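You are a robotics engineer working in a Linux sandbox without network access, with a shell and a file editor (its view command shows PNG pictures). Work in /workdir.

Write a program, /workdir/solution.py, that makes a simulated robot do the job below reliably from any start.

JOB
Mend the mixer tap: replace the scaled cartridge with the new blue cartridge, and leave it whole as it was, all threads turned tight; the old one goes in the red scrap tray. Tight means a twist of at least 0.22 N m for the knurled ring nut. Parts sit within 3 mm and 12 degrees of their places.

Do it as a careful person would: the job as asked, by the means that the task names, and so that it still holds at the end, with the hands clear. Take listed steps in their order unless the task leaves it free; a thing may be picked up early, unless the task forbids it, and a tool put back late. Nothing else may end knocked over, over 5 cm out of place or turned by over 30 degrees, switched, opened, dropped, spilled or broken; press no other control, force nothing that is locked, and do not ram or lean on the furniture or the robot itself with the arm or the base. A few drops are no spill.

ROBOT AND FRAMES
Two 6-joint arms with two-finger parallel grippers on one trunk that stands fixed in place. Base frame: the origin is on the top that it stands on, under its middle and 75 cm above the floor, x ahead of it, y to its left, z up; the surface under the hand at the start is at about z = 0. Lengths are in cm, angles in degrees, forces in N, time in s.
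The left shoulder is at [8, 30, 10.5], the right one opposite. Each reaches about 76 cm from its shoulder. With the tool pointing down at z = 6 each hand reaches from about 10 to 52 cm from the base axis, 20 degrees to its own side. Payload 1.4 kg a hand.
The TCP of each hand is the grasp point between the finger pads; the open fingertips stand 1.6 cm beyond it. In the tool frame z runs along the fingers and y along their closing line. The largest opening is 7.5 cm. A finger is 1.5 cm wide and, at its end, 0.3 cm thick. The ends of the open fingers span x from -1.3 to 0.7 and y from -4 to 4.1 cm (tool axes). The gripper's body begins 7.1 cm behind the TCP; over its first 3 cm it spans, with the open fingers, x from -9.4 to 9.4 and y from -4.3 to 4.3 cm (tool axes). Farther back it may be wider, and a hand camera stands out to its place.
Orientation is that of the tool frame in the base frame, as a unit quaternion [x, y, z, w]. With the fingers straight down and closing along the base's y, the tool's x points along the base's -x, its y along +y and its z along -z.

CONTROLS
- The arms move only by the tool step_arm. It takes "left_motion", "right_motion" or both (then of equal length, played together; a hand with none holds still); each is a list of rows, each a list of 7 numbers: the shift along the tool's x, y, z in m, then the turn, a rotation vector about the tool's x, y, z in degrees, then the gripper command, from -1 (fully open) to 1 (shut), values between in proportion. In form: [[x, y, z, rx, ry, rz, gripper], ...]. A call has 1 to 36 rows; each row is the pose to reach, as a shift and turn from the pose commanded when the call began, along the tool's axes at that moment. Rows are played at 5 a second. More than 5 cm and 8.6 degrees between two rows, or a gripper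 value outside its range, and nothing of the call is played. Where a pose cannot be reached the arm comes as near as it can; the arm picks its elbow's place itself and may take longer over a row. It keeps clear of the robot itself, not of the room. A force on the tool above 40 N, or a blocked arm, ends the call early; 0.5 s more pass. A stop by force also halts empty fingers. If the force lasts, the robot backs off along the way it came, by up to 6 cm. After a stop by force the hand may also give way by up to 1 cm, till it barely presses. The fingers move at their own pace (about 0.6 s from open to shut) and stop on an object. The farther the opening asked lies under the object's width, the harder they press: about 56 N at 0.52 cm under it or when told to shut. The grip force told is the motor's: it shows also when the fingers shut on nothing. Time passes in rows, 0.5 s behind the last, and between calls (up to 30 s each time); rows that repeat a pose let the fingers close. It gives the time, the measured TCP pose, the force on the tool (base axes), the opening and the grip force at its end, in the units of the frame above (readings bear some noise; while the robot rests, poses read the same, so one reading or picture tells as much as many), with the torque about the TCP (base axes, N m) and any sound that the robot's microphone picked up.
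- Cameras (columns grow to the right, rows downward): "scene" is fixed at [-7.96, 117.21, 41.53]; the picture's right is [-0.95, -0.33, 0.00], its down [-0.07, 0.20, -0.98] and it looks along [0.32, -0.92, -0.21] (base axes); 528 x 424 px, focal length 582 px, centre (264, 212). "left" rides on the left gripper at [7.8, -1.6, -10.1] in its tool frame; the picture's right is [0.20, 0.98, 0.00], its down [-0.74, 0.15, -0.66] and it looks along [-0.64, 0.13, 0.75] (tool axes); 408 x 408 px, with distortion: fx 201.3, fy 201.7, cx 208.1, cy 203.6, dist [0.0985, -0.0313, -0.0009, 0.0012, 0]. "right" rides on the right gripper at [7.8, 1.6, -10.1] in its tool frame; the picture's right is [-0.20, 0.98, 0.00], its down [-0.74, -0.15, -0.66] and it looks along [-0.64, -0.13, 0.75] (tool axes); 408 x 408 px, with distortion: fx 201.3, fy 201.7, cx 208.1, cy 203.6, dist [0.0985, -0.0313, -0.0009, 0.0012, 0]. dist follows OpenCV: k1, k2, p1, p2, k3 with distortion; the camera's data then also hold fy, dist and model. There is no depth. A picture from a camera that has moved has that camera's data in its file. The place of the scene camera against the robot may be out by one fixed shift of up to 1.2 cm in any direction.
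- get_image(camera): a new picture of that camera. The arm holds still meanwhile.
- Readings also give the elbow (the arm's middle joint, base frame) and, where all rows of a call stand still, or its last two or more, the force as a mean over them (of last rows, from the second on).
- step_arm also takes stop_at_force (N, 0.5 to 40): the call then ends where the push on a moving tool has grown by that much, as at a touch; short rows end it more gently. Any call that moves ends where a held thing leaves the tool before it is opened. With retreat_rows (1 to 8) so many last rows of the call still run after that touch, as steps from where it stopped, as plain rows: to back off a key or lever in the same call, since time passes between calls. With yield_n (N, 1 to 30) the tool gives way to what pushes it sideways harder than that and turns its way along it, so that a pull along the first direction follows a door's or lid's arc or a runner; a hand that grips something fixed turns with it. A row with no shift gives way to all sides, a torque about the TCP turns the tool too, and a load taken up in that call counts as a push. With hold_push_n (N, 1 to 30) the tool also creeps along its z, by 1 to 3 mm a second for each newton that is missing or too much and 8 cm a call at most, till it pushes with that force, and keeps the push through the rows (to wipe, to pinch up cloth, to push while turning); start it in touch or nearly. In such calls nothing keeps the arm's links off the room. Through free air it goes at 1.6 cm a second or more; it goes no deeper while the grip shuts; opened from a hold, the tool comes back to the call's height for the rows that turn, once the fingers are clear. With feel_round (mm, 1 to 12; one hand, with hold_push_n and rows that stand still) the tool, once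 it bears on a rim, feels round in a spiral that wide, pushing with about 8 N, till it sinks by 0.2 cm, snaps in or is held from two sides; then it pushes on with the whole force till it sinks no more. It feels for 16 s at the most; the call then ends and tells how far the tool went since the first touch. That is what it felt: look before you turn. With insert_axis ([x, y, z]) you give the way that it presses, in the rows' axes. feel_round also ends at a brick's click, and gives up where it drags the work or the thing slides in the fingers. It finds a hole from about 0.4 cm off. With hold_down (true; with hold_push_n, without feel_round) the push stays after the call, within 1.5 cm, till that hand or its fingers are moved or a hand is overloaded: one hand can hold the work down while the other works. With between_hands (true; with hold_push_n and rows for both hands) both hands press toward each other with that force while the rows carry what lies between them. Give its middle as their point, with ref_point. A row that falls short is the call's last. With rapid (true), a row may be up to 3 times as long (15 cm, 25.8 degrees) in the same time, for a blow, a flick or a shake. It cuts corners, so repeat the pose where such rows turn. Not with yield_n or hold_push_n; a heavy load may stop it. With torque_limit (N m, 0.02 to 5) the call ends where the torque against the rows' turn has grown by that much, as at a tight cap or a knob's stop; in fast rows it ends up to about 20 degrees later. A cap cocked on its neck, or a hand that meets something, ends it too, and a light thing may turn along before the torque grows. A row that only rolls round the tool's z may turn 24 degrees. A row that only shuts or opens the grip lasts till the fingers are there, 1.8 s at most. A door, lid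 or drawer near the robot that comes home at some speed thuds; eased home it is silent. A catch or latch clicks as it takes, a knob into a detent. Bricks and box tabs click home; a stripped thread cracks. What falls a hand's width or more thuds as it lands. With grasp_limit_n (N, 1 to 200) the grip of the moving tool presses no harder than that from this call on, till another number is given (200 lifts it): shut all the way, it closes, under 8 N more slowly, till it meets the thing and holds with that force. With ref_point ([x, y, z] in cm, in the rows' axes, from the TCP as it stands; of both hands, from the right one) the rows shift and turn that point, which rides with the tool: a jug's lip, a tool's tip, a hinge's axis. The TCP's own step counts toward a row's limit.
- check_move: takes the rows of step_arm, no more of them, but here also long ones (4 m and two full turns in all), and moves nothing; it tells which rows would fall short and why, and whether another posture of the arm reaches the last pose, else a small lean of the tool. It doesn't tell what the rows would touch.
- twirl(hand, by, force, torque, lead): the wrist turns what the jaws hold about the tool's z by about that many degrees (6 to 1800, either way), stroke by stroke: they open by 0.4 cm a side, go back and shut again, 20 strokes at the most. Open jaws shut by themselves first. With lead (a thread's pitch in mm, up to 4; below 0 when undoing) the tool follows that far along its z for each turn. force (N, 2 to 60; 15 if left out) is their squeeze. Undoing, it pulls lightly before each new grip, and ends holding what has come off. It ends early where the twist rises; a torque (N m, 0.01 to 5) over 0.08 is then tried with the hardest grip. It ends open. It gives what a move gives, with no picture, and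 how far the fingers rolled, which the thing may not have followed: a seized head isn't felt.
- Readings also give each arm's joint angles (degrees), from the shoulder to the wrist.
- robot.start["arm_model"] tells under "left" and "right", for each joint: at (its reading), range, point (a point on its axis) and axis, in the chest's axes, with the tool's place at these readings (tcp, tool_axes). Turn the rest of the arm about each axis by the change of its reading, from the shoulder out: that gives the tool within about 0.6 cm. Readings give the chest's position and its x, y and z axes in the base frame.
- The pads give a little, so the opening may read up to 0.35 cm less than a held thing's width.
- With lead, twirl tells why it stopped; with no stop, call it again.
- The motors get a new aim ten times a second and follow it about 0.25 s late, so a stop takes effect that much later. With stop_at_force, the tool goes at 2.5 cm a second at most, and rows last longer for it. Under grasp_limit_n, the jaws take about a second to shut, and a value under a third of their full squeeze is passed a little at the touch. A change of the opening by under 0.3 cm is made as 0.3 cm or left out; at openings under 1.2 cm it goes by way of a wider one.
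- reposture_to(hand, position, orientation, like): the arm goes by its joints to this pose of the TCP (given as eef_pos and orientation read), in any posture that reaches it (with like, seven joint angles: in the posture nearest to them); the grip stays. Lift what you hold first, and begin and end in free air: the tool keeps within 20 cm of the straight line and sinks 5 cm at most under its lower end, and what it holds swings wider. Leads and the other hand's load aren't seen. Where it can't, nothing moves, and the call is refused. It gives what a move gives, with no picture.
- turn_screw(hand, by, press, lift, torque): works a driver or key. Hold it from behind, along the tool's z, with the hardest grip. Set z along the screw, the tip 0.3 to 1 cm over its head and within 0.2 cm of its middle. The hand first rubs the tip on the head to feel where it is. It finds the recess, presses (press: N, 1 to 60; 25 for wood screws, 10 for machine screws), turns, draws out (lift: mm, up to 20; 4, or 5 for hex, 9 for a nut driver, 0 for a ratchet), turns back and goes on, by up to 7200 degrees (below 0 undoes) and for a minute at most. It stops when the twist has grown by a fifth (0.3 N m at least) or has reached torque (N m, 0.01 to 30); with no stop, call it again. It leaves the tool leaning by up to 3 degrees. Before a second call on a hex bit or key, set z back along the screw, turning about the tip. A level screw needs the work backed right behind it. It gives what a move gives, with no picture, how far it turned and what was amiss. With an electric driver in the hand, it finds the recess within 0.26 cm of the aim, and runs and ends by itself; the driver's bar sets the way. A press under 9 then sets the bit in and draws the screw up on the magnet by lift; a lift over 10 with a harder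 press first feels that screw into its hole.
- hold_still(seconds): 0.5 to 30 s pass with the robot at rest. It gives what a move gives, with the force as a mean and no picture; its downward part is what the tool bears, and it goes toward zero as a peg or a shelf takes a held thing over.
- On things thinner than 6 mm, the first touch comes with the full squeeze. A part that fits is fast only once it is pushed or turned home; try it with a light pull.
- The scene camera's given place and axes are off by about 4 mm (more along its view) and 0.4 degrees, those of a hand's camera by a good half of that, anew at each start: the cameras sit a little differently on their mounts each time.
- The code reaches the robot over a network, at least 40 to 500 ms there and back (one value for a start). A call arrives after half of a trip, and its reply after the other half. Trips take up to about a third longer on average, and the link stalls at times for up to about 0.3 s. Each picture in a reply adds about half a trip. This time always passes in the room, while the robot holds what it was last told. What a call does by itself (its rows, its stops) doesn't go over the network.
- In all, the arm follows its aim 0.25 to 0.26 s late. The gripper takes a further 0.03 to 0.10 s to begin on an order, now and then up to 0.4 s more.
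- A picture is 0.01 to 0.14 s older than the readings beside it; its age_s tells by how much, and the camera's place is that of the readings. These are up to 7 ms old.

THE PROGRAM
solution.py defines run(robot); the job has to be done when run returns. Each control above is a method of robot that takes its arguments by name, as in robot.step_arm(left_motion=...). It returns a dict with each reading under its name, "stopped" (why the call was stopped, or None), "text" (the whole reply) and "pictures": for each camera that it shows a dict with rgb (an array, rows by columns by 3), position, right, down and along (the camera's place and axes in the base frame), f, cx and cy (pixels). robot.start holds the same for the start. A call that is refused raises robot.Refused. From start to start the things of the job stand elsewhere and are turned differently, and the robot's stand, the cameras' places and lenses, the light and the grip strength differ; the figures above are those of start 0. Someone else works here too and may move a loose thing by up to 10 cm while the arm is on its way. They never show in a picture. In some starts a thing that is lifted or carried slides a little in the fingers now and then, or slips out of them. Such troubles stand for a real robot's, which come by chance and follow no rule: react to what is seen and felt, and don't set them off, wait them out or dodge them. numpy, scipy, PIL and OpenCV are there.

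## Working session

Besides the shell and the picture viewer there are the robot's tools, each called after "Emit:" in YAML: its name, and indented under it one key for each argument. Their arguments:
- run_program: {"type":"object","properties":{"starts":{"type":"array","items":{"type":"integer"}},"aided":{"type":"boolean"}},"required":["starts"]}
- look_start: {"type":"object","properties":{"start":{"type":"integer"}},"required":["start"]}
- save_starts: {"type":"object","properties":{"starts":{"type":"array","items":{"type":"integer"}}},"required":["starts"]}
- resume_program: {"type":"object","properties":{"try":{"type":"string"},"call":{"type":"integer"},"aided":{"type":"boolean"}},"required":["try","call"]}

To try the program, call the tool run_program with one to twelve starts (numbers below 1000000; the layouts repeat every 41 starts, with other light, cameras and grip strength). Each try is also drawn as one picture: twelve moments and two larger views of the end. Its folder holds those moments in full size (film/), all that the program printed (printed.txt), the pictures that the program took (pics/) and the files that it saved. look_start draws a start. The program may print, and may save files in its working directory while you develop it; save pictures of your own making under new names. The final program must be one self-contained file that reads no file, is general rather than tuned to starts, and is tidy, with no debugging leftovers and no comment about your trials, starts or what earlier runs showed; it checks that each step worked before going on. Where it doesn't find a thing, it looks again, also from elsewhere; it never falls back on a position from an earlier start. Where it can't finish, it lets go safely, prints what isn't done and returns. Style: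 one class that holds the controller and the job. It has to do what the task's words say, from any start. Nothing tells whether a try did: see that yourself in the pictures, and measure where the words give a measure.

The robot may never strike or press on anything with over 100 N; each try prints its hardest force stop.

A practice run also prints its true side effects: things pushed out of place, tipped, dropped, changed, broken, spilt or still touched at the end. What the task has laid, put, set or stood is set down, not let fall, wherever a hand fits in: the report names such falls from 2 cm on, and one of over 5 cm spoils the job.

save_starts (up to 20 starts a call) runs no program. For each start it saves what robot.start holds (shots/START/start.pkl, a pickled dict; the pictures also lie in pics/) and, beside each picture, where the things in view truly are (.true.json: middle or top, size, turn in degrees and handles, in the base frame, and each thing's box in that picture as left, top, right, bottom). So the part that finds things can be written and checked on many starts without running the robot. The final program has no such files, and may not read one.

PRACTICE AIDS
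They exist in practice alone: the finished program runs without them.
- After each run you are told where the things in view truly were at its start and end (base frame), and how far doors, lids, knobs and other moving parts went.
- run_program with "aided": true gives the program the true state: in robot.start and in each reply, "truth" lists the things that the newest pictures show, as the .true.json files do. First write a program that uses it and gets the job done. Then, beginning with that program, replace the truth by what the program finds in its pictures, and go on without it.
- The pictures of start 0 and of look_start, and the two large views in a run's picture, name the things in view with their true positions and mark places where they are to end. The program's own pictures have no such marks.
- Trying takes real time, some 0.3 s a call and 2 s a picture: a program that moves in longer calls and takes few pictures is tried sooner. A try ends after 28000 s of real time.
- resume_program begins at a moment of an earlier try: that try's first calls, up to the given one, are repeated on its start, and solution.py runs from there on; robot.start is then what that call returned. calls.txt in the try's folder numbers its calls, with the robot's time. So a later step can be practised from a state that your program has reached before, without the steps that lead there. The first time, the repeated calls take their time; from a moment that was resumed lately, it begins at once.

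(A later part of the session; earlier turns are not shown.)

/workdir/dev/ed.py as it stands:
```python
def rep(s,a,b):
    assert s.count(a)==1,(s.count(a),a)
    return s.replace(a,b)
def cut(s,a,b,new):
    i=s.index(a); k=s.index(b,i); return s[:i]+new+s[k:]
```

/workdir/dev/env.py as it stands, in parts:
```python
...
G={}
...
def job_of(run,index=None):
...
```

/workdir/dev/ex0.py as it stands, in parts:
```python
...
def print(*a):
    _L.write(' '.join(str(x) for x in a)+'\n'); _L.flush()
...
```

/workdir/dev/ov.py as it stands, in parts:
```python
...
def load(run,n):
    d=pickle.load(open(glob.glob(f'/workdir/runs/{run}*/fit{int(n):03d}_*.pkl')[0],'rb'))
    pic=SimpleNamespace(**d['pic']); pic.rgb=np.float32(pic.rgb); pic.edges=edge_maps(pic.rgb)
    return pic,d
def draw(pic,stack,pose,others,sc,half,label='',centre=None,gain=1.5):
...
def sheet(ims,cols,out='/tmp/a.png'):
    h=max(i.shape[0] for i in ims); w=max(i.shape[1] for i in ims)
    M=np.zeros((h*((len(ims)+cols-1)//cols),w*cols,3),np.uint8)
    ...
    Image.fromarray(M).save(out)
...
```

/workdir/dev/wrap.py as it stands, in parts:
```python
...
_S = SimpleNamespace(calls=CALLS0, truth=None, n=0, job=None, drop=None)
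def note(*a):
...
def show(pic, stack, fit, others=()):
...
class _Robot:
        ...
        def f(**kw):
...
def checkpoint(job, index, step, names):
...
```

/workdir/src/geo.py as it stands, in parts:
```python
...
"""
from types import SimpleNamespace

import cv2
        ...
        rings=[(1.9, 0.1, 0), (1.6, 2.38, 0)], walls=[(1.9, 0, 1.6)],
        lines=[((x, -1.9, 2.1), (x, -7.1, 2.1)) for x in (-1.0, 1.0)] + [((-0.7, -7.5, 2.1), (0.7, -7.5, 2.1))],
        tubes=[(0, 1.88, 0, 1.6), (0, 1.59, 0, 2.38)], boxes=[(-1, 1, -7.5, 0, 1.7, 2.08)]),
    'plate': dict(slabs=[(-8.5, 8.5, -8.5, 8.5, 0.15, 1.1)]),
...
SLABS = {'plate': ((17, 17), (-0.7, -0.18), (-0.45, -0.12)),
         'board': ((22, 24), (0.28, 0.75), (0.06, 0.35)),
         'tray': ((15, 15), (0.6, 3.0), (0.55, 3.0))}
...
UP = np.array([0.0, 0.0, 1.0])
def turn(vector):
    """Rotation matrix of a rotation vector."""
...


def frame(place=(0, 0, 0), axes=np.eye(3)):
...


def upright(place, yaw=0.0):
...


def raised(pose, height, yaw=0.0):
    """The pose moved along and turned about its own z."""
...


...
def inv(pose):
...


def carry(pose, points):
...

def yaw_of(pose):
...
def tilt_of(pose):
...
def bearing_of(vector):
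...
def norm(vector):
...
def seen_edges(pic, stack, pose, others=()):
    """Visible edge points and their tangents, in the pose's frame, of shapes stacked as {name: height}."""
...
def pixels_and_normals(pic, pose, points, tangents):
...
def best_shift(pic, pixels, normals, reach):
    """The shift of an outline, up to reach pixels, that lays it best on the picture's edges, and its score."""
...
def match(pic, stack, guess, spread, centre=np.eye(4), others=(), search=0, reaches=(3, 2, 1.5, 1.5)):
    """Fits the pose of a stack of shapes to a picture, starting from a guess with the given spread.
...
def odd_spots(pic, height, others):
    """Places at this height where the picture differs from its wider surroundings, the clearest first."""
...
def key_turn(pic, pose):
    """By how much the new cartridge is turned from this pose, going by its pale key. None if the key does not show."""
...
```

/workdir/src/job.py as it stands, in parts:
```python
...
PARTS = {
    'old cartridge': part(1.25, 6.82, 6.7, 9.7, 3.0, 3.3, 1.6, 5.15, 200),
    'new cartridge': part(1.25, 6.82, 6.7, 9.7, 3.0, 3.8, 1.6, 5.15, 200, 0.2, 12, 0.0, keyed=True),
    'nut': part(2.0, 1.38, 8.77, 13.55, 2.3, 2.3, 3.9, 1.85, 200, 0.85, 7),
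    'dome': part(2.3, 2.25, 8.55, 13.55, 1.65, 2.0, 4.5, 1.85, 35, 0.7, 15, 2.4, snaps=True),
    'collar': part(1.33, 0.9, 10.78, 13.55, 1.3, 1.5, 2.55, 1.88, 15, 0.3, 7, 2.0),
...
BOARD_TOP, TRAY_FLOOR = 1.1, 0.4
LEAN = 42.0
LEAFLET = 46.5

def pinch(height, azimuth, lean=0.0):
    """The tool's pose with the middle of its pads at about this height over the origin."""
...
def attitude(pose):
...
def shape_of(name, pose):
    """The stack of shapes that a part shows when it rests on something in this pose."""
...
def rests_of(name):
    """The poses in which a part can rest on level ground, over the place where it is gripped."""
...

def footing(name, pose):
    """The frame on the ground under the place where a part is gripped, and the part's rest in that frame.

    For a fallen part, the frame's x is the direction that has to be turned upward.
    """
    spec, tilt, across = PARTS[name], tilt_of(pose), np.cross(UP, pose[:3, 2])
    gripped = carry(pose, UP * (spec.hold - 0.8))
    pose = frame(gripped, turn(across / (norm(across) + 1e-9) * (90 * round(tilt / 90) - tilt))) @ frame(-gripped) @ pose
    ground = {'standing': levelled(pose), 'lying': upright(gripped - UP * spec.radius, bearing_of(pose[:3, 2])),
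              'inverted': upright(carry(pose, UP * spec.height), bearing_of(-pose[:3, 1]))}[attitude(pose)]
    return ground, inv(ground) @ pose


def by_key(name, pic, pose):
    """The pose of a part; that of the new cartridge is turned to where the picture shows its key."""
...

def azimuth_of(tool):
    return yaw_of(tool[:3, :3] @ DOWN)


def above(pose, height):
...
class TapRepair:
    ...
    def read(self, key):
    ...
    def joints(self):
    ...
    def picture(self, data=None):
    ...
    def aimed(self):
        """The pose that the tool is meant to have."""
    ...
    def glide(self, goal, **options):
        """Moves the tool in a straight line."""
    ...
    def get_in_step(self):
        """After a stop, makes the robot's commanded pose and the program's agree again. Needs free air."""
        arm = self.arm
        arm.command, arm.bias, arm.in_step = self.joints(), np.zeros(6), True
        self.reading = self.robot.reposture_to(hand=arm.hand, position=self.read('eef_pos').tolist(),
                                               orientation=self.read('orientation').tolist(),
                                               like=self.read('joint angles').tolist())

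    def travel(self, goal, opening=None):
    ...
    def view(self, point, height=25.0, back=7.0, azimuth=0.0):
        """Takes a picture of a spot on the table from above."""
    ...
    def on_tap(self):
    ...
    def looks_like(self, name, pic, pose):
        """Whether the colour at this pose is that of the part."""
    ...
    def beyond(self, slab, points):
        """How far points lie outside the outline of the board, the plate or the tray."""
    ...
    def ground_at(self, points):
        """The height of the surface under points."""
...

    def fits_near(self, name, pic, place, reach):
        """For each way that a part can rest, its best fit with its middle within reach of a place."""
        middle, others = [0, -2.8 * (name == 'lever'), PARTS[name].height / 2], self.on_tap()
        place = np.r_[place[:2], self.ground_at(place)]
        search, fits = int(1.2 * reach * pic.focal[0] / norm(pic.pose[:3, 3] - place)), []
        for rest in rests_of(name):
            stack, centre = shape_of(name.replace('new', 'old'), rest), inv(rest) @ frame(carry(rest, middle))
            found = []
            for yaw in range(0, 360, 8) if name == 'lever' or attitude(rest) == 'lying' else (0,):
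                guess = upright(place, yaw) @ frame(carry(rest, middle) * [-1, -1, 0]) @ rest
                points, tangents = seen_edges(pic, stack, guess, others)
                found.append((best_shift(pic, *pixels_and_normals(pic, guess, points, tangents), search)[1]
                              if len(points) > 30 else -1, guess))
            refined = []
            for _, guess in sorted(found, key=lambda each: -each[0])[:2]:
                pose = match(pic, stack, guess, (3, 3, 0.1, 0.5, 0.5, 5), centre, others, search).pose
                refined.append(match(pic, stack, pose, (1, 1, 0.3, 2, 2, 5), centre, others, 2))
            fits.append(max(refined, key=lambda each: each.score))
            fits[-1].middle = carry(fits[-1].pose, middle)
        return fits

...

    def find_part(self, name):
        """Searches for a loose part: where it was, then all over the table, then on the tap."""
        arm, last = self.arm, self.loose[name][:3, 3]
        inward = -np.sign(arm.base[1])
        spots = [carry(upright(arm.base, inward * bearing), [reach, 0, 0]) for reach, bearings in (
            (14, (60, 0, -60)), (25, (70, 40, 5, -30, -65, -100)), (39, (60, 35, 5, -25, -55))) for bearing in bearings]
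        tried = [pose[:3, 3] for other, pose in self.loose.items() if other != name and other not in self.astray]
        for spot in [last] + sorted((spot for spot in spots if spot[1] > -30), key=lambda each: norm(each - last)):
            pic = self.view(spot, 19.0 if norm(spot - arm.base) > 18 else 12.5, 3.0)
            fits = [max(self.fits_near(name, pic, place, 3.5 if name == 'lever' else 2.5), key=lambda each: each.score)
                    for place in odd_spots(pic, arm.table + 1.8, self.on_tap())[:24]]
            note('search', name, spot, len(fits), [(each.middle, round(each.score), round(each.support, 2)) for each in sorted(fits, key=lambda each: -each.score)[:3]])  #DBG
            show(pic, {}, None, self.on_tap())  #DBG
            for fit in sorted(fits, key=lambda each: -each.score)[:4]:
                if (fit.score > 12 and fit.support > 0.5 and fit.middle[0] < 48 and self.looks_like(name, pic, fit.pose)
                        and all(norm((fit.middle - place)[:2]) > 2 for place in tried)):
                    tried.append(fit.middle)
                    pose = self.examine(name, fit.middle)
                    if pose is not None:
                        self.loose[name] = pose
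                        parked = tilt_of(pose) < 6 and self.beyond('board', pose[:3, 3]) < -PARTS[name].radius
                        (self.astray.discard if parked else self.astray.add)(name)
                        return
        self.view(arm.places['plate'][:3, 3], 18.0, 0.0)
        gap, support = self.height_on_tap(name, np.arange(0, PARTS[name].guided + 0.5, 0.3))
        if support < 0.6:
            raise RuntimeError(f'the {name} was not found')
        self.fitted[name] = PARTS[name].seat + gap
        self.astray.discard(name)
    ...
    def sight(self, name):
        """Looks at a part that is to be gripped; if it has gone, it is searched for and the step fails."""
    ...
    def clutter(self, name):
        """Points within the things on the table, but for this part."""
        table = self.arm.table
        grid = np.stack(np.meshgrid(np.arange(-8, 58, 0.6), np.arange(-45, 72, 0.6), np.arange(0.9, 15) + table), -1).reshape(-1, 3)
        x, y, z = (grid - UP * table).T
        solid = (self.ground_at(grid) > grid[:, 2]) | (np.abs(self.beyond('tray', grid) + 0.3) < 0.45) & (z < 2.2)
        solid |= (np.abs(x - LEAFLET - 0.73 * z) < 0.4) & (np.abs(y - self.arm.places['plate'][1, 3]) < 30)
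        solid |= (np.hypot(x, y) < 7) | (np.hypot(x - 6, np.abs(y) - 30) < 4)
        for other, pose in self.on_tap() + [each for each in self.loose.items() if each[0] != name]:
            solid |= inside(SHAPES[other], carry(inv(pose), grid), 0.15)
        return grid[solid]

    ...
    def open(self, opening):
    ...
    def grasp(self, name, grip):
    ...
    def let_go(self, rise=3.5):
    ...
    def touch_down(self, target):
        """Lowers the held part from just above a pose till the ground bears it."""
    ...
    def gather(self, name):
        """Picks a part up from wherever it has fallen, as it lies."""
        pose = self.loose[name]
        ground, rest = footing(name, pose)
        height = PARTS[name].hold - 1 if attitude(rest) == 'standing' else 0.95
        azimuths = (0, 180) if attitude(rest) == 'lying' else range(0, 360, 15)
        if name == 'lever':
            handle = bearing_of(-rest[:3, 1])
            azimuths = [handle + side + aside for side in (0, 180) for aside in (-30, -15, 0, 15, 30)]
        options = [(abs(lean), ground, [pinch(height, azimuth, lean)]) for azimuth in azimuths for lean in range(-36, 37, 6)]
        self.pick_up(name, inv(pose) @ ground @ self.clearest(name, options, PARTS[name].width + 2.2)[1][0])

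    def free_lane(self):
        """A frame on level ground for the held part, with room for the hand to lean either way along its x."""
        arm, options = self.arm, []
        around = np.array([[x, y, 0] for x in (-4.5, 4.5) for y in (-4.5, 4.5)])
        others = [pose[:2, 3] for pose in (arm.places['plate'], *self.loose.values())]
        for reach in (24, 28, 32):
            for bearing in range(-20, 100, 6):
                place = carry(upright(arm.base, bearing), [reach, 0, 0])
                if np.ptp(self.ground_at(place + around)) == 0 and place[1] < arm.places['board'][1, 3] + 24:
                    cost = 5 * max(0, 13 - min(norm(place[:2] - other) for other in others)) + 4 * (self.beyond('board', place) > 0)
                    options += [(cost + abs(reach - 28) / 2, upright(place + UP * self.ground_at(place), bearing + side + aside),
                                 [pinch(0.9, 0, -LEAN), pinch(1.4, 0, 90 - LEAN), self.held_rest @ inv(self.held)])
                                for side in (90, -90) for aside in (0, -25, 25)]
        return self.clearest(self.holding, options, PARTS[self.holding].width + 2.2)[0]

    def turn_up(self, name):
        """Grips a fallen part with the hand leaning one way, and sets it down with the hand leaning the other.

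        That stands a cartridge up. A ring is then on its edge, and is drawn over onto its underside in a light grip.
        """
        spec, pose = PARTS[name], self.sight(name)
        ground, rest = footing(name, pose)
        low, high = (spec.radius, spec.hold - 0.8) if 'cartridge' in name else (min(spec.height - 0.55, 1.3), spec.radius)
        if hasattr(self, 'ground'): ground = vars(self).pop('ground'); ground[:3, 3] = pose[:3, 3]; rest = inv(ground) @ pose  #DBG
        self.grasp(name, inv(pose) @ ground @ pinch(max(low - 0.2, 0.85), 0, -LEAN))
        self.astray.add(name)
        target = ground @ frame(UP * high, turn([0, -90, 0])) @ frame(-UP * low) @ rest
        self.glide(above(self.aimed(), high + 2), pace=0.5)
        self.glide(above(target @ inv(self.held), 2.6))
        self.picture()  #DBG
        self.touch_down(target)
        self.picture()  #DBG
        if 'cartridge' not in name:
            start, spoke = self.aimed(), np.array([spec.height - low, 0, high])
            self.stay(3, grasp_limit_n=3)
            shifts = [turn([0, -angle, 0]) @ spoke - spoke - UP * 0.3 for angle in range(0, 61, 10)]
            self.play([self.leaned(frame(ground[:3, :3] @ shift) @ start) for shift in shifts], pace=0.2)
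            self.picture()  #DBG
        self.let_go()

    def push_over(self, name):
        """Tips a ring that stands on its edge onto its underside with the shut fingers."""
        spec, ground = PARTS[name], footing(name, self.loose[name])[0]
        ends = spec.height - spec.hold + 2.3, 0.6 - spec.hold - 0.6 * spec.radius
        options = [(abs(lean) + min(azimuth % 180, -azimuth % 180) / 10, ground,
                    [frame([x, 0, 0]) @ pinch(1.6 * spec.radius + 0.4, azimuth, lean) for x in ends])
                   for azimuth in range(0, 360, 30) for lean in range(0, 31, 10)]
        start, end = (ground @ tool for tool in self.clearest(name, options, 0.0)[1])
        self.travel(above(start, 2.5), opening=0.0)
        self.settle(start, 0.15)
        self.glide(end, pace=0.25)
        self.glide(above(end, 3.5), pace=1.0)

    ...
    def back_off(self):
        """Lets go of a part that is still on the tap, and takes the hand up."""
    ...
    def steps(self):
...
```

```bash
cd /workdir && cat dev/build.py dev/wrap.py dev/x2.py dev/x3.py dev/env.py dev/lg.py dev/ov.py dev/sv.py dev/ed.py
```

```text
"""build.py final | build.py dev [last] | build.py resume RUN INDEX [last] [extra.py]"""
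import sys,pickle,base64,zlib,re
src=open('/workdir/src/geo.py').read()+open('/workdir/src/job.py').read()
if sys.argv[1]=='final':
    out=''.join(l for l in src.splitlines(True) if '#DBG' not in l)
else:
    state=None;first=0;calls=0;rest=sys.argv[2:]
    if sys.argv[1]=='resume':
        first=int(rest[1].split('@')[0])
        if '@' in rest[1]:
            f=open(f'/workdir/runs/{rest[0]}/allstates.pkl','rb')
            while True:
                c,raw=pickle.load(f)
                if c==int(rest[1].split('@')[1]): break
        else: raw=open(f'/workdir/runs/{rest[0]}/state{first:02d}.pkl','rb').read()
        calls=pickle.loads(raw)[1]
        state=base64.b64encode(zlib.compress(raw)).decode(); rest=rest[2:]; print('resume at call',calls)
    last=int(rest[0]) if rest else 99
    out=src+f'\nSTATE={state!r}\nFIRST={first}\nLAST={last}\nCALLS0={calls}\nEXTRA=None\n'+open('/workdir/dev/wrap.py').read()
    if len(rest)>1: out+=open(rest[1]).read()
open('/workdir/solution.py','w').write(out)
compile(out,'solution.py','exec')


# ---- development wrapper ----
import pickle, base64, zlib, traceback, time as _time, os
np.set_printoptions(suppress=True, precision=2, linewidth=220)
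_LOG = open('log.txt', 'w')
_S = SimpleNamespace(calls=CALLS0, truth=None, n=0, job=None, drop=None)
def note(*a):
    _LOG.write(' '.join(f'{x:.2f}' if isinstance(x, (float, np.floating)) else str(x) for x in a) + '\n'); _LOG.flush()
def trace(job, rows):
    r = job.reading; a = job.arm
    extra = [l for l in r['text'].split('\n') if l.strip() and not l.startswith(('left_', 'right_', 'chest', 'time', 'left joints', 'right joints', 'truth'))]
    want = job.pose_at(a.command - a.bias); got = job.tool()
    note(f'    #{_S.calls} t{r["time"]} n{rows} {a.hand[0]}', want[:3, 3], 'err', got[:3, 3] - want[:3, 3], np.round(step_of(got @ inv(want))[3:], 1), 'F', r[a.hand + '_contact_force'], 'T', r[a.hand + '_torque'], 'w', r[a.hand + '_grip_width'], r[a.hand + '_gripper_force'], r['stopped'] or '', extra or '')
def show(pic, stack, fit, others=()):
    _S.n += 1
    p = {k: v for k, v in vars(pic).items() if k != 'edges'}; p['rgb'] = np.uint8(p['rgb'])
    pickle.dump(dict(pic=p, stack=dict(stack), fit=fit and vars(fit), others=list(others), truth=_S.truth, call=_S.calls, holding=_S.job and _S.job.holding), open(f'fit{_S.n:03d}_{(list(stack) or ["sea"])[-1].split()[-1 if "ca" not in (list(stack) or [""])[-1] else -2][:3]}.pkl', 'wb'))
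    note(f'      [fit{_S.n:03d}]')
class _Robot:
    def __init__(s, r): s._r = r; s.start = r.start; s.Refused = r.Refused; s._last = None
    def __getattr__(s, k):
        def f(**kw):
            if _S.job is not None: _ALL.write(pickle.dumps((_S.calls, snapshot(_S.job)))); _ALL.flush()
            if _S.drop is not None and k == 'step_arm' and _S.job.holding and _S.job.holding not in _S.job.fitted:
                key = _S.job.arm.hand + '_motion'; rows = kw[key]
                if _S.drop < len(rows):
                    cut = _S.drop; _S.drop = None
                    rows = rows[:cut] + [r[:6] + [-0.6] for r in (rows[cut:] + rows[-1:] * 2)[:2]]
                    s._r.step_arm(**{key: rows})
                    out = s._r.step_arm(**{key: [[0, 0, 0, 0, 0, 0, 1]] * 5}); _S.calls += 2
                    out['stopped'] = 'DROPPED'; note('DROP', _S.job.holding, out[_S.job.arm.hand + '_eef_pos'])
                    return out
                _S.drop -= len(rows)
            out = getattr(s._r, k)(**kw); _S.calls += 1
            t = out.get('truth')
            if t and k == 'get_image':
                t = t['things'] if isinstance(t, dict) else t
                _S.truth = t
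                cur = {x['name']: (tuple(x['centre']), x['yaw'], x['tilt']) for x in t if 'centre' in x}
                s._last = s._last or {}
                ch = {n: v for n, v in cur.items() if s._last.get(n) != v}; s._last.update(cur)
                if ch: note('      truth', '; '.join(f'{n.split()[-2][:5]}.{n.split()[-1][:4]} {list(v[0])} y{v[1]:.0f} t{v[2]}' for n, v in ch.items()))
            return out
        return f
_ALL = open('allstates.pkl', 'wb')
def snapshot(job):
    st = {k: v for k, v in vars(job).items() if k not in ('robot', 'reading')}
    keep = {h: a.pictures for h, a in job.arms.items()}
    for a in job.arms.values(): a.pictures = []
    raw = pickle.dumps((st, _S.calls, {k: v for k, v in job.reading.items() if k not in ('pictures', 'truth')}))
    for h, a in job.arms.items(): a.pictures = keep[h]
    return raw
def checkpoint(job, index, step, names):
    if index < FIRST: return True
    if index > LAST + 1: return True
    note('=====', index, step.__name__, names, 'call', _S.calls, 'cpu', _time.process_time())
    open(f'state{index:02d}.pkl', 'wb').write(snapshot(job))
    return index > LAST
def run(robot):
    r = _Robot(robot)
    try:
        if STATE:
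            job = TapRepair.__new__(TapRepair); st, _, reading = pickle.loads(zlib.decompress(base64.b64decode(STATE)))
            vars(job).update(st); job.robot = r; job.reading = reading
        else:
            job = TapRepair(r)
        _S.job = job
        EXTRA(job) if EXTRA else job.work()
    except Exception:
        note(traceback.format_exc()); print(traceback.format_exc()[-700:])
    note('END call', _S.calls, 'cpu', _time.process_time())

def dump(job, pic, tag):
    _S.n += 1
    p = {k: v for k, v in vars(pic).items() if k != 'edges'}; p['rgb'] = np.uint8(p['rgb'])
    pickle.dump(dict(pic=p, truth=_S.truth, places=job.arm.places, table=job.arm.table, fitted=dict(job.fitted), loose=dict(job.loose), stack={}, others=[], fit=None), open(f'fit{_S.n:03d}_{tag}.pkl', 'wb'))
def EXTRA(job):
    self = job
    rng = np.random.default_rng(int(abs(job.reading['left_eef_pos'][2]) * 1000 + abs(job.reading['right_eef_pos'][0]) * 77700))
    job.look_round()
    for name in ('lever', 'collar', 'dome', 'nut', 'old cartridge', 'new cartridge'):
        note('=====', name)
        try:
            if name in job.fitted: job.take_off(name)
            else: job.pick_up(name, None)
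            _S.drop = int(rng.integers(0, 28))
            if name == 'new cartridge': job.put_on(name)
            else: job.set_down(job.free_spot())
        except RuntimeError as e:
            note('TROUBLE', e)
        _S.drop = None
        job.back_off()
        job.loose.pop(name, None)
    note('===== survey')
    truth = {}
    for radius, bearings in ((18, (-70, -35, 0, 35, 70, 105)), (33, (70, 35, 0, -30, -55))):
        for b in bearings:
            job.travel(upright(job.arm.base + UP * 25, b) @ frame([radius, 0, 0], DOWN), opening=7.5)
            pic = job.picture(); dump(job, pic, 'sur')
            truth.update({t['name']: t for t in _S.truth})
    for t in truth.values():
        if 'centre' not in t or not any(k in t['name'] for k in ('lever', 'collar', 'dome', 'nut', 'cartridge')): continue
        p = np.array(t['centre'], float)
        if not 14 < norm((p - job.arm.base)[:2]) < 50 or p[2] < -1 or p[0] > 46: continue
        try:
            dump(job, job.view(p, 18.0, 2.0), 'clo')
        except RuntimeError as e: note('TROUBLE', e)
    print('; '.join(f"{t['name'].split()[-2][:4]} {t['centre']} t{t['tilt']}" for t in truth.values() if any(k in t['name'] for k in ('lever', 'collar', 'dome', 'nut', 'cartridge'))))

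def EXTRA(job):
    self = job
    if not FIRST: job.look_round()
    for name in ('lever', 'collar', 'dome', 'nut'):
        if name not in job.fitted: continue
        checkpoint(job, {'lever': 1, 'collar': 2, 'dome': 3, 'nut': 4}[name], job.remove, [name])
        job.take_off(name)
        if name != 'collar':
            if name == 'lever': job.held_rest = upright([0, 0, 0], 90)
            lane = job.free_lane()
            job.set_down(lane)
            job.ground = lane.copy()
            job.turn_up(name)
            note('===== flipped', name)
        for k in range(3):
            try:
                if k: job.back_off()
                job.put_by(name); break
            except RuntimeError as e: note('TROUBLE', e, traceback.format_exc()[-300:])
import sys,glob,pickle
sys.path.insert(0,'/workdir/dev')
from ov import *
import ov
src=open('/workdir/src/geo.py').read()+open('/workdir/src/job.py').read()
G={}
exec(compile(src,'all','exec'),G)
G.update(note=lambda *a:None,show=lambda *a:None,trace=lambda *a:None)
globals().update({k:v for k,v in G.items() if not k.startswith('__')})
np.set_printoptions(suppress=True,precision=2,linewidth=220)
def job_of(run,index=None):
    f=open(glob.glob(f'/workdir/runs/{run}*/allstates.pkl')[0],'rb'); last=None
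    while True:
        try: c,raw=pickle.load(f)
        except EOFError: break
        last=raw
        if index is not None and c>=index: break
    st,_,reading=pickle.loads(last)
    job=TapRepair.__new__(TapRepair); vars(job).update(st); job.reading=reading
    return job
import geo; geo.SHAPES=SHAPES
"""lg.py RUN [from_pattern] [to_pattern] [-v]: compact log"""
import sys,glob,re
v='-v' in sys.argv; a=[x for x in sys.argv[1:] if x!='-v']
L=open(glob.glob(f'/workdir/runs/{a[0]}*/log.txt')[0]).read().split('\n')
if len(a)>1:
    i=next(k for k,l in enumerate(L) if re.search(a[1],l)); L=L[i:]
if len(a)>2:
    i=next((k for k,l in enumerate(L) if k and re.search(a[2],l)),len(L)); L=L[:i+1]
out=[];last=''
for l in L:
    l=re.sub(r'\s+',' ',l).replace('[ ','[').replace(' ]',']').strip()
    if l.startswith('[fit'): out[-1]+=' '+l[4:-1].lstrip('0').join('<>'); continue
    if l.startswith('#'):
        last=l
        if not v and not re.search('heard|stopped|reach|commanded',l): continue
    if l.startswith('tint') and not v: continue
    if l.startswith(('sink','pull','step')) and not v:
        m=re.search(r'F \[.*?, .*?, (.*?)\]',last); l=' '.join(l.split()[:3])+(f' f{m[1]}' if m else '')
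        if out[-1].startswith(l[:4]): out[-1]+=' |'+l[4:]; continue
    out.append(l[:230] if l.startswith(('truth','#')) else l)
print('\n'.join(out))
"""ov.py RUN cols scale half n1 n2 ... : overlays of fits (rotated 180), cropped round the fit (half=0: whole)"""
import sys,glob,pickle,numpy as np,cv2
from PIL import Image
sys.path.insert(0,'/workdir/src')
from geo import *
def load(run,n):
    d=pickle.load(open(glob.glob(f'/workdir/runs/{run}*/fit{int(n):03d}_*.pkl')[0],'rb'))
    pic=SimpleNamespace(**d['pic']); pic.rgb=np.float32(pic.rgb); pic.edges=edge_maps(pic.rgb)
    return pic,d
def draw(pic,stack,pose,others,sc,half,label='',centre=None,gain=1.5):
    im=cv2.resize(np.uint8(np.clip(pic.rgb*gain,0,255)),None,fx=sc,fy=sc,interpolation=cv2.INTER_CUBIC)
    pts,tan=seen_edges(pic,stack,pose,others) if stack else (np.zeros((0,3)),0)
    if len(pts):
        px,nm=pixels_and_normals(pic,pose,pts,tan); g,c=nearest_edges(pic,px,nm,1.5)
        for p,a,b in zip(px,g,c):
            cv2.circle(im,tuple(np.int32(np.round(((p+0.5)*sc-0.5)*8))),8,(0,255,0) if abs(a)<0.75 and b>0.3 else (255,0,255),-1,cv2.LINE_AA,3)
    if half:
        c=project(pic,carry(pose,[[0,0,max(stack.values())+1]]))[0] if centre is None else np.array(centre)
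        x,y=np.int32(np.clip(c,half,408-half)*sc); h=int(half*sc); im=im[y-h:y+h,x-h:x+h]
    im=np.ascontiguousarray(im[::-1,::-1]); cv2.putText(im,label,(3,14),0,0.5,(255,255,0),1)
    return im
def sheet(ims,cols,out='/tmp/a.png'):
    h=max(i.shape[0] for i in ims); w=max(i.shape[1] for i in ims)
    M=np.zeros((h*((len(ims)+cols-1)//cols),w*cols,3),np.uint8)
    for i,im in enumerate(ims): M[(i//cols)*h:(i//cols)*h+im.shape[0],(i%cols)*w:(i%cols)*w+im.shape[1]]=im
    Image.fromarray(M).save(out)
if __name__=='__main__':
    run,cols,sc,half=sys.argv[1],int(sys.argv[2]),float(sys.argv[3]),int(sys.argv[4]); ims=[]
    for n in sys.argv[5:]:
        raw=n.endswith('r'); n=n.rstrip('r'); pic,d=load(run,n)
        c=project(pic,carry(d['fit']['pose'],[[0,0,max(d['stack'].values())+1]]))[0]
        ims.append(draw(pic,{} if raw else d['stack'],d['fit']['pose'],d['others'],sc,half,f"{n} {list(d['stack'])[-1]} {d['fit']['support']:.2f}",c))
    sheet(ims,cols)
"""sv.py RUN tag cols scale: raw pictures"""
import sys,glob
sys.path.insert(0,'/workdir/dev')
from ov import *
run,tag,cols,sc=sys.argv[1],sys.argv[2],int(sys.argv[3]),float(sys.argv[4]); ims=[]
for f in sorted(glob.glob(f'/workdir/runs/{run}*/fit*_{tag}.pkl')):
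    n=int(f.split('fit')[-1][:3]); pic,d=load(run,n)
    ims.append(draw(pic,{},None,[],sc,0,str(n),gain=1.2))
sheet(ims,cols)
def rep(s,a,b):
    assert s.count(a)==1,(s.count(a),a)
    return s.replace(a,b)
def cut(s,a,b,new):
    i=s.index(a); k=s.index(b,i); return s[:i]+new+s[k:]
```

```bash
cd /workdir && cp src/job.py dev/job_v4.py && cp src/geo.py dev/geo_v4.py && cat > /tmp/e.py <<'EOF'
import sys; sys.path.insert(0,'/workdir/dev')
from ed import *
g=open('/workdir/src/geo.py').read(); s=open('/workdir/src/job.py').read()
g=rep(g,"""lines=[((x, -1.9, 2.1), (x, -7.1, 2.1)) for x in (-1.0, 1.0)] + [((-0.7, -7.5, 2.1), (0.7, -7.5, 2.1))],
        tubes=[(0, 1.88, 0, 1.6), (0, 1.59, 0, 2.38)], boxes=[(-1, 1, -7.5, 0, 1.7, 2.08)]),""",
"""lines=[((x, -1.9, 2.2), (0.8 * x, -7.15, 1.9)) for x in (-1.0, 1.0)] + [((-0.5, -7.55, 1.9), (0.5, -7.55, 1.9))],
        tubes=[(0, 1.88, 0, 1.6), (0, 1.59, 0, 2.38)], boxes=[(-0.75, 0.75, -7.5, 0, 1.7, 1.9)]),""")
g=rep(g,"from types import SimpleNamespace\n","from contextlib import suppress\nfrom types import SimpleNamespace\n")
s=rep(s,"LEAN = 42.0\n","LEAN, QUARTER = 36.0, 88.0\n")
s=rep(s,"""              'inverted': upright(carry(pose, UP * spec.height), bearing_of(-pose[:3, 1]))}[attitude(pose)]
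    return ground, inv(ground) @ pose
""","""              'inverted': upright(carry(pose, UP * spec.height), bearing_of(pose[:3, 0]))}[attitude(pose)]
    return ground, inv(ground) @ pose


def pad_height(name, rest):
    \"\"\"How high above the ground a part is gripped that rests this way.\"\"\"
    spec = PARTS[name]
    return {'standing': spec.hold - 1, 'lying': 1.05, 'inverted': min(spec.height - 0.53, 1.6)}[attitude(rest)]


def turning_grips(name, rest):
    \"\"\"The tool's poses in a fallen part's footing, before and after the quarter turn that rights it.\"\"\"
    spec, before = PARTS[name], pinch(pad_height(name, rest), 0, -LEAN)
    low, high = (spec.radius, spec.hold - 0.8) if 'cartridge' in name else (pad_height(name, rest), spec.radius)
    return [before, frame(UP * high, turn([0, -QUARTER, 0])) @ frame(-UP * low) @ before]
""")
s=rep(s,"""        arm.command, arm.bias, arm.in_step = self.joints(), np.zeros(6), True
        self.reading = self.robot.reposture_to(hand=arm.hand, position=self.read('eef_pos').tolist(),
                                               orientation=self.read('orientation').tolist(),
                                               like=self.read('joint angles').tolist())
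""","""        joints = self.joints()
        with suppress(self.robot.Refused):
            self.reading = self.robot.reposture_to(hand=arm.hand, position=self.read('eef_pos').tolist(),
                                                   orientation=self.read('orientation').tolist(),
                                                   like=self.read('joint angles').tolist())
            arm.command, arm.bias, arm.in_step = joints, np.zeros(6), True
""")
s=rep(s,"""        height = PARTS[name].hold - 1 if attitude(rest) == 'standing' else 0.95
""","")
s=rep(s,"""        options = [(abs(lean), ground, [pinch(height, azimuth, lean)]) for azimuth in azimuths for lean in range(-36, 37, 6)]
""","""        options = [(abs(lean), ground, [pinch(pad_height(name, rest), azimuth, lean)])
                   for azimuth in azimuths for lean in range(-36, 37, 6)]
""")
s=rep(s,"""        arm, options = self.arm, []
        around""","""        arm, options = self.arm, []
        tools = turning_grips(self.holding, self.held_rest) + [self.held_rest @ inv(self.held)]
        around""")
s=rep(s,"""                    options += [(cost + abs(reach - 28) / 2, upright(place + UP * self.ground_at(place), bearing + side + aside),
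                                 [pinch(0.9, 0, -LEAN), pinch(1.4, 0, 90 - LEAN), self.held_rest @ inv(self.held)])
""","""                    options += [(cost + abs(reach - 28) / 2, upright(place + UP * self.ground_at(place), bearing + side + aside), tools)
""")
s=cut(s,"    def turn_up(self, name):","    def push_over",'''    def turn_up(self, name, lane):
        """Grips a fallen part with the hand leaning one way, and sets it down with the hand leaning the other.

        That stands a cartridge up, and puts an inverted part on its edge.
        """
        pose = self.sight(name)
        ground, rest = footing(name, pose)
        if hasattr(self, 'flip'): ground = raised(upright(pose[:3, 3], yaw_of(pose) if name == 'lever' else yaw_of(lane)), 0); rest = inv(ground) @ pose  #DBG
        before, after = turning_grips(name, rest)
        if hasattr(self, 'flip'): before = pinch(0.85, 0, -LEAN); after = frame(UP * PARTS[name].radius, turn([0, -QUARTER, 0])) @ frame(-UP * 0.85) @ before  #DBG
        self.grasp(name, inv(pose) @ ground @ before)
        self.astray.add(name)
        self.glide(above(self.aimed(), 5.0), pace=0.5)
        self.glide(above(ground @ after, 2.6))
        self.picture()  #DBG
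        self.touch_down(ground @ after @ self.held)
        self.picture()  #DBG
        self.let_go()

''')
open('/workdir/src/geo.py','w').write(g); open('/workdir/src/job.py','w').write(s)
EOF
python3 /tmp/e.py; ls runs | tail -30; ls runs/020_start41 | head -80
```

```text
008_start0
009_start0
010_start0
011_start0
012_start0
013_start0
014_start0
015_start0
016_start0
017_start1
017_start3
017_start5
017_start8
018_start10
018_start11
018_start12
018_start14
018_start16
018_start18
018_start2
018_start4
018_start6
018_start7
018_start8
018_start9
019_start41
019_start43
019_start45
019_start47
020_start41
allstates.pkl
calls.txt
film
film.png
fit001_tra.pkl
fit002_lev.pkl
fit003_lev.pkl
fit004_lev.pkl
fit005_lev.pkl
fit006_lev.pkl
fit007_lev.pkl
fit008_lev.pkl
fit009_boa.pkl
fit010_sea.pkl
fit011_new.pkl
fit012_new.pkl
fit013_new.pkl
fit014_lev.pkl
fit015_lev.pkl
fit016_lev.pkl
fit017_col.pkl
fit018_lev.pkl
fit019_lev.pkl
fit020_lev.pkl
fit021_lev.pkl
fit022_sea.pkl
fit023_lev.pkl
fit024_lev.pkl
fit025_lev.pkl
fit026_lev.pkl
fit027_sea.pkl
fit028_lev.pkl
fit029_lev.pkl
fit030_lev.pkl
fit031_lev.pkl
fit032_lev.pkl
fit033_sea.pkl
fit034_sea.pkl
fit035_sea.pkl
fit036_sea.pkl
fit037_sea.pkl
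fit038_sea.pkl
fit039_sea.pkl
fit040_sea.pkl
fit041_sea.pkl
fit042_lev.pkl
fit043_lev.pkl
fit044_sea.pkl
fit045_sea.pkl
fit046_sea.pkl
fit047_lev.pkl
fit048_lev.pkl
log.txt
pics
printed.txt
solution.py
state01.pkl
```

```bash
cd /workdir && cat > /tmp/e.py <<'EOF'
import sys; sys.path.insert(0,'/workdir/dev')
from ed import *
s=open('/workdir/src/job.py').read()
s=rep(s,"    def turn_up(self, name, lane):","    def turn_up(self, name):")
s=''.join(l for l in s.splitlines(True) if "hasattr(self, 'flip')" not in l)
s=cut(s,"    def fits_near(self","    def find_part(self",'''    def fits_near(self, name, pic, place, reach, tilts=((0, 0, 0),)):
        """Fits of a part with its middle within reach of a place, for each way that it can rest, the best first."""
        others, place = self.on_tap(), np.r_[place[:2], self.ground_at(place)]
        search, fits = int(1.2 * reach * pic.focal[0] / norm(pic.pose[:3, 3] - place)), []
        for rest in rests_of(name):
            stack, middle = shape_of(name.replace('new', 'old'), rest), middle_of(name, rest)
            centre, found = inv(rest) @ frame(middle), []
            for yaw in range(0, 360, 8) if name == 'lever' or attitude(rest) == 'lying' else (0,):
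                guess = upright(place, yaw) @ frame(middle * [-1, -1, 0]) @ rest
                points, tangents = seen_edges(pic, stack, guess, others)
                found.append((best_shift(pic, *pixels_and_normals(pic, guess, points, tangents), search)[1]
                              if len(points) > 30 else -1, guess))
            for _, guess in sorted(found, key=lambda each: -each[0])[:2]:
                pose = match(pic, stack, guess, (3, 3, 0.1, 0.5, 0.5, 5), centre, others, search).pose
                for tilt in tilts:
                    guess = pose @ centre @ frame(axes=turn(tilt)) @ inv(centre)
                    if any(tilt):
                        guess = above(guess, self.arm.table + 0.6 - place[2])
                    fits.append(match(pic, stack, guess, (1, 1, 0.3, 2, 2, 5), centre, others, 6 if any(tilt) else 2))
        return sorted(fits, key=lambda each: -each.score)

    def examine(self, name, place):
        """Looks at a place closely from three sides. Gives the pose of the part that is there, or None."""
        height = 17.0 if norm((place - self.arm.places['plate'][:3, 3])[:2]) < 18 else 12.5
        pics = [self.view(place, height, 3.0, azimuth) for azimuth in (0, 70, -70)]
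        for pic in pics: show(pic, {name: 0.0}, SimpleNamespace(pose=upright(place), support=-1.0), self.on_tap())  #DBG
        return self.recognise(name, pics, place)

    def recognise(self, name, pics, place):
        """The pose of a part near a place that all these pictures bear out best, or None."""
        tilts, best = [(0, 0, 0)], (50.0, None)
        if min(abs(self.beyond(slab, place)) for slab in SLABS) < 5:
            tilts += [turn(UP * way) @ [angle, 0, 0] for angle in (12, 24) for way in range(0, 360, 45)]
        for first in pics:
            guesses = self.fits_near(name, first, place, 2.0, tilts)
            for pose in (each.pose for k, each in enumerate(guesses) if k < 3 or slant_of(name, each.pose) < 5):
                stack, centre, fits = shape_of(name.replace('new', 'old'), pose), frame(middle_of(name, np.eye(4))), []
                for pic in pics * 2:
                    fits.append(match(pic, stack, pose, (0.3, 0.3, 0.3, 1.5, 1.5, 1.5), centre, self.on_tap(), 4))
                    pose = fits[-1].pose if fits[-1].support > 0.45 else pose
                views = [(pic, fit) for pic, fit in zip(pics, fits[3:]) if fit.support > 0.5 and self.looks_like(name, pic, fit.pose)]
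                score = sum(fit.score for fit in fits[3:]) - min(slant_of(name, pose), 15)
                score += 20 * (name == 'collar' and attitude(pose) == 'standing')
                note('  hypothesis', middle_of(name, pose), 'tilt', tilt_of(pose), 'yaw', yaw_of(pose), [f's{each.support:.2f} e{each.score:.0f}' for each in fits[3:]], score, len(views))  #DBG
                if len(views) > 1 and score > best[0]:
                    best = score, views
        if best[1] is None:
            return None
        pic, fit = max(best[1], key=lambda each: each[1].score + 99 * (name == 'new cartridge' and key_turn(each[0], each[1].pose) is not None))
        note('examined', name, middle_of(name, fit.pose), 'tilt', tilt_of(fit.pose), 'yaw', yaw_of(fit.pose), 'score', best[0])  #DBG
        show(pic, shape_of(name, fit.pose), fit, self.on_tap())  #DBG
        return by_key(name, pic, fit.pose)

''')
s=rep(s,"""def footing(name, pose):""",'''def middle_of(name, pose):
    return carry(pose, [0, -2.8 * (name == 'lever'), PARTS[name].height / 2])


def slant_of(name, pose):
    """By how much a pose is tilted from the nearest way that the part can rest on level ground."""
    return min(np.degrees(np.arccos(np.clip(rest[2, :3] @ pose[2, :3], -1, 1))) if name == 'lever'
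               else abs(tilt_of(pose) - tilt_of(rest)) for rest in rests_of(name))


def footing(name, pose):''')
s=cut(s,"            fits = [max(self.fits_near(name, pic, place, 3.5","                    if pose is not None:\n                        self.loose[name] = pose\n                        parked",
'''            fits = [self.fits_near(name, pic, place, 3.5 if name == 'lever' else 2.5)[0]
                    for place in odd_spots(pic, arm.table + 1.8, self.on_tap())[:24]]
            note('search', name, spot, len(fits), [(middle_of(name, each.pose), round(each.score), round(each.support, 2)) for each in sorted(fits, key=lambda each: -each.score)[:3]])  #DBG
            show(pic, {}, None, self.on_tap())  #DBG
            for fit in sorted(fits, key=lambda each: -each.score)[:4]:
                middle = middle_of(name, fit.pose)
                if (fit.score > 12 and fit.support > 0.5 and middle[0] < 48 and self.looks_like(name, pic, fit.pose)
                        and all(norm((middle - place)[:2]) > 2 for place in tried) and not on_robot(middle)):
                    tried.append(middle)
                    pose = self.examine(name, middle)
''')
s=rep(s,"""def azimuth_of(tool):""",'''def on_robot(points):
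    """Which points lie over the foot of the robot's pole or of an arm."""
    x, y = np.moveaxis(points, -1, 0)[:2]
    return (np.hypot(x, y) < 7) | (np.hypot(x - 6, np.abs(y) - 30) < 4)


def azimuth_of(tool):''')
s=rep(s,"solid |= (np.hypot(x, y) < 7) | (np.hypot(x - 6, np.abs(y) - 30) < 4)","solid |= on_robot(grid)")
open('/workdir/src/job.py','w').write(s)
EOF
python3 /tmp/e.py; cat > dev/t5.py <<'EOF'
from env import *
import time
G['note']=lambda *a: print(*[f'{x:.2f}' if isinstance(x,(float,np.floating)) else x for x in a]) if 'tint' not in a[0] else None
run='020'
job=job_of(run)
job.fitted.pop('lever',None)
for ns in ((23,24,25),):
    L=[load(run,n) for n in ns]
    print([ (t['centre'],t['yaw'],t['tilt']) for t in L[0][1]['truth'] if 'lever' in t['name']])
    t0=time.time()
    p=job.recognise('lever',[l[0] for l in L],middle_of('lever',L[0][1]['fit']['pose']))
    print(time.time()-t0)
    sheet([draw(l[0],shape_of('lever',p),p,[],2.5,80) for l in L],3)
EOF
cd dev && python3 t5.py; python3 lg.py 020 'search lever' 'search lever.*' | head -30
```

```text
[([15.2, 45.9, 1.1], -46.0, 19)]
  hypothesis [15.41 44.29  2.56] tilt 74.49 yaw 18.16 ['s0.57 e28', 's0.31 e-11', 's0.34 e-0'] 2.58 1
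  hypothesis [15.55 44.73  2.65] tilt 77.08 yaw -1.49 ['s0.65 e20', 's0.39 e-3', 's0.24 e-11'] -7.17 1
  hypothesis [15.03 45.46  2.  ] tilt 76.39 yaw -0.39 ['s0.70 e21', 's0.38 e-3', 's0.60 e10'] 15.07 2
  hypothesis [13.92 45.67  2.23] tilt 5.54 yaw -38.26 ['s0.62 e18', 's0.48 e9', 's0.33 e-3'] 18.57 1
  hypothesis [15.27 45.12  1.49] tilt 91.24 yaw 0.93 ['s0.49 e5', 's0.33 e-5', 's0.54 e10'] 9.21 1
  hypothesis [13.84 45.31  1.88] tilt 91.73 yaw 121.34 ['s0.46 e5', 's0.36 e-5', 's0.35 e-3'] -4.56 0
  hypothesis [13.81 45.65  1.15] tilt 179.65 yaw -33.81 ['s0.42 e6', 's0.38 e-3', 's0.45 e12'] 14.24 0
  hypothesis [15.53 44.96  2.12] tilt 90.66 yaw -2.52 ['s0.51 e5', 's0.35 e-7', 's0.36 e-5'] -7.92 0
  hypothesis [13.33 45.94  1.86] tilt 6.77 yaw -44.25 ['s0.55 e12', 's0.52 e12', 's0.64 e27'] 44.82 3
  hypothesis [13.65 46.08  1.5 ] tilt 178.94 yaw 139.98 ['s0.40 e-2', 's0.38 e-6', 's0.41 e5'] -4.16 0
  hypothesis [15.2  45.08  1.95] tilt 90.07 yaw -41.51 ['s0.30 e-2', 's0.29 e-4', 's0.40 e-12'] -18.14 0
  hypothesis [13.21 46.05  1.64] tilt 13.14 yaw -41.13 ['s0.49 e11', 's0.57 e23', 's0.58 e16'] 37.70 2
  hypothesis [13.61 45.66  2.03] tilt 12.61 yaw -39.26 ['s0.51 e11', 's0.57 e20', 's0.41 e0'] 18.69 2
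  hypothesis [13.44 46.02  1.48] tilt 13.54 yaw -41.67 ['s0.52 e11', 's0.54 e21', 's0.66 e25'] 42.89 3
  hypothesis [13.66 45.56  2.09] tilt 2.46 yaw -35.18 ['s0.45 e3', 's0.50 e14', 's0.38 e2'] 15.73 0
  hypothesis [13.9  45.7   2.12] tilt 5.69 yaw -38.44 ['s0.62 e18', 's0.46 e8', 's0.32 e-3'] 17.70 1
  hypothesis [13.73 46.04  1.56] tilt 90.02 yaw -32.50 ['s0.32 e-1', 's0.46 e3', 's0.47 e3'] 5.09 0
  hypothesis [14.21 45.46  1.9 ] tilt 91.03 yaw -32.19 ['s0.35 e-5', 's0.48 e4', 's0.27 e-8'] -9.89 0
  hypothesis [13.79 45.72  1.14] tilt 178.57 yaw -7.35 ['s0.45 e3', 's0.42 e-2', 's0.54 e19'] 18.45 1
  hypothesis [13.82 45.34  1.94] tilt 89.24 yaw -24.67 ['s0.33 e-8', 's0.42 e4', 's0.37 e-2'] -6.95 0
  hypothesis [14.31 45.33  1.93] tilt 89.83 yaw -27.00 ['s0.29 e-5', 's0.40 e1', 's0.36 e-2'] -6.45 0
  hypothesis [14.74 45.19  1.55] tilt 178.40 yaw -84.57 ['s0.26 e-13', 's0.36 e-2', 's0.35 e2'] -14.38 0
  hypothesis [13.45 45.9   1.9 ] tilt 11.29 yaw -45.71 ['s0.38 e-1', 's0.31 e-8', 's0.72 e31'] 11.01 1
  hypothesis [13.54 45.89  1.49] tilt 13.42 yaw -43.46 ['s0.57 e14', 's0.70 e20', 's0.73 e33'] 54.23 3
  hypothesis [13.35 45.9   1.64] tilt 18.34 yaw -45.66 ['s0.56 e14', 's0.72 e21', 's0.68 e29'] 48.92 3
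  hypothesis [13.35 46.01  1.66] tilt 2.46 yaw -46.87 ['s0.41 e-0', 's0.38 e-0', 's0.60 e22'] 19.13 1
  hypothesis [13.81 45.72  1.1 ] tilt 177.11 yaw -12.49 ['s0.45 e2', 's0.36 e-5', 's0.58 e20'] 14.22 1
  hypothesis [13.11 45.72  1.91] tilt 94.77 yaw -53.14 ['s0.30 e-9', 's0.35 e-3', 's0.58 e20'] 3.95 1
  hypothesis [15.03 45.17  1.69] tilt 2.55 yaw -8.42 ['s0.34 e-6', 's0.43 e3', 's0.54 e14'] 8.49 1
  hypothesis [13.43 45.81  1.41] tilt 178.89 yaw -99.03 ['s0.43 e-1', 's0.45 e-1', 's0.50 e12'] 8.65 0
  hypothesis [13.4  45.95  1.66] tilt 91.87 yaw -47.63 ['s0.37 e-9', 's0.59 e5', 's0.41 e8'] 2.33 1
  hypothesis [14.95 44.19  1.5 ] tilt 90.96 yaw 2.57 ['s0.54 e13', 's0.32 e-9', 's0.47 e6'] 8.31 1
  hypothesis [14.88 45.48  1.97] tilt 89.91 yaw -1.58 ['s0.35 e-7', 's0.30 e-12', 's0.42 e1'] -17.32 0
examined lever [13.54 45.89  1.49] tilt 13.42 yaw -43.46 score 54.23
12.44938850402832
search lever [22.02 48.8 3.68] 13 [(array([13.29, 45.73, 1.77]), 16, 0.58), (array([13.29, 45.74, 1.74]), 15, 0.57), (array([26.84, 34.85, 1.94]), 12, 0.55)] <22>
examine lever [13.74 45.96 1.84] ['t0 s0.45 e9', 't91 s0.34 e-1', 't91 s0.38 e2', 't179 s0.48 e8'] <23>
examine lever [13.53 45.63 1.8] ['t1 s0.58 e17', 't90 s0.48 e6', 't90 s0.47 e4', 't179 s0.40 e1'] <24>
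examine lever [13.65 46.22 1.42] ['t0 s0.62 e21', 't90 s0.58 e12', 't91 s0.49 e11', 't179 s0.58 e19'] <25>
clearest 40.57 [15.79 48.03 0.23] -49.75 [-0.1 -0.18 1.86 3.14 -5.44 59.94]
GRASP lever [-0.1 -0.18 1.86 3.45 -5.22 59.92]
spot lever [16.08 47.98 0.42] -48.41 tilt 0.59 moved [0.29 -0.04 0.19] support 0.45 115 <26>
search lever [15.79 48.02 0.23] 16 [(array([13.23, 45.96, 1.52]), 19, 0.54), (array([13.23, 45.95, 1.52]), 18, 0.53), (array([31.55, 36.01, 2.]), 13, 0.7)]
```

View /tmp/a.png

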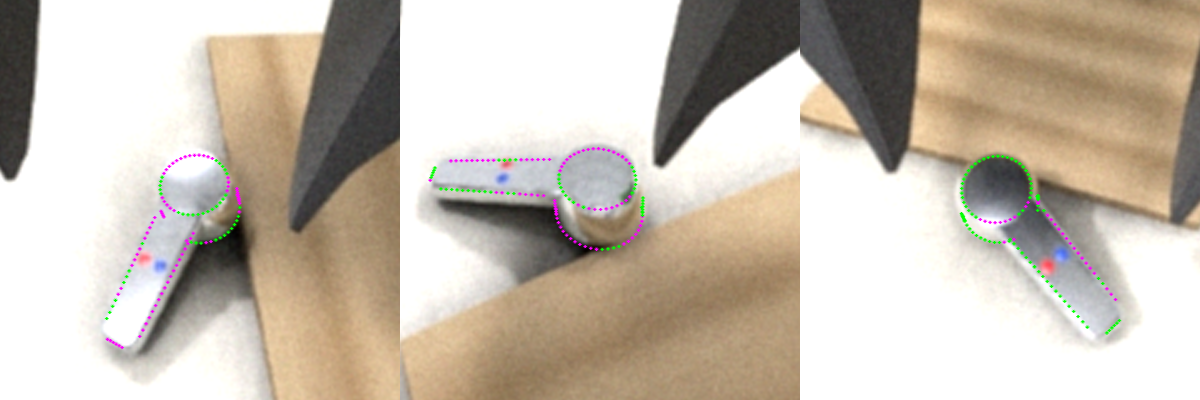

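```bash
cd /workdir && cat > dev/x4.py <<'EOF'

DROPS = {'off': ('lever', 'collar', 'dome', 'nut', 'old cartridge'), 'on': ('new cartridge',)}
UPTO = 7
def EXTRA(job):
    rng = np.random.default_rng(int(abs(job.reading['left_eef_pos'][2]) * 1000 + abs(job.reading['right_eef_pos'][0]) * 77700) + 1)
    done = getattr(job, 'done', set()); job.done = done
    T = TapRepair
    draw_off, put_on = T.draw_off, T.put_on
    def d(self, name):
        draw_off(self, name)
        if name in DROPS['off'] and ('off', name) not in done:
            done.add(('off', name)); _S.drop = int(rng.integers(0, 24))
    def p(self, name):
        if name in DROPS['on'] and ('on', name) not in done:
            done.add(('on', name)); _S.drop = int(rng.integers(0, 16))
        return put_on(self, name)
    T.draw_off, T.put_on = d, p
    out = []
    for index, (step, *names) in enumerate(job.steps()):
        if index > UPTO: break
        if checkpoint(job, index, step, names): continue
        for attempt in range(6):
            try:
                if attempt: job.back_off()
                step(*names); out.append(f'{index}:{attempt}'); break
            except (RuntimeError, job.robot.Refused) as trouble:
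                note('TROUBLE', trouble, [f.name for f in traceback.extract_tb(trouble.__traceback__)][1:])
                if 'was not found' in str(trouble) and attempt > 1: out.append(f'{index}:NOTFOUND'); break
        else: out.append(f'{index}:FAIL')
        if out[-1][-1] not in '0123456':
            try:
                if job.holding: job.open(7.5)
                job.back_off(); job.loose.pop(names[0] if names else 'old cartridge', None)
            except Exception: pass
    print(out)
EOF
python3 dev/build.py dev 99 dev/x4.py
```

```text
(no output)
```

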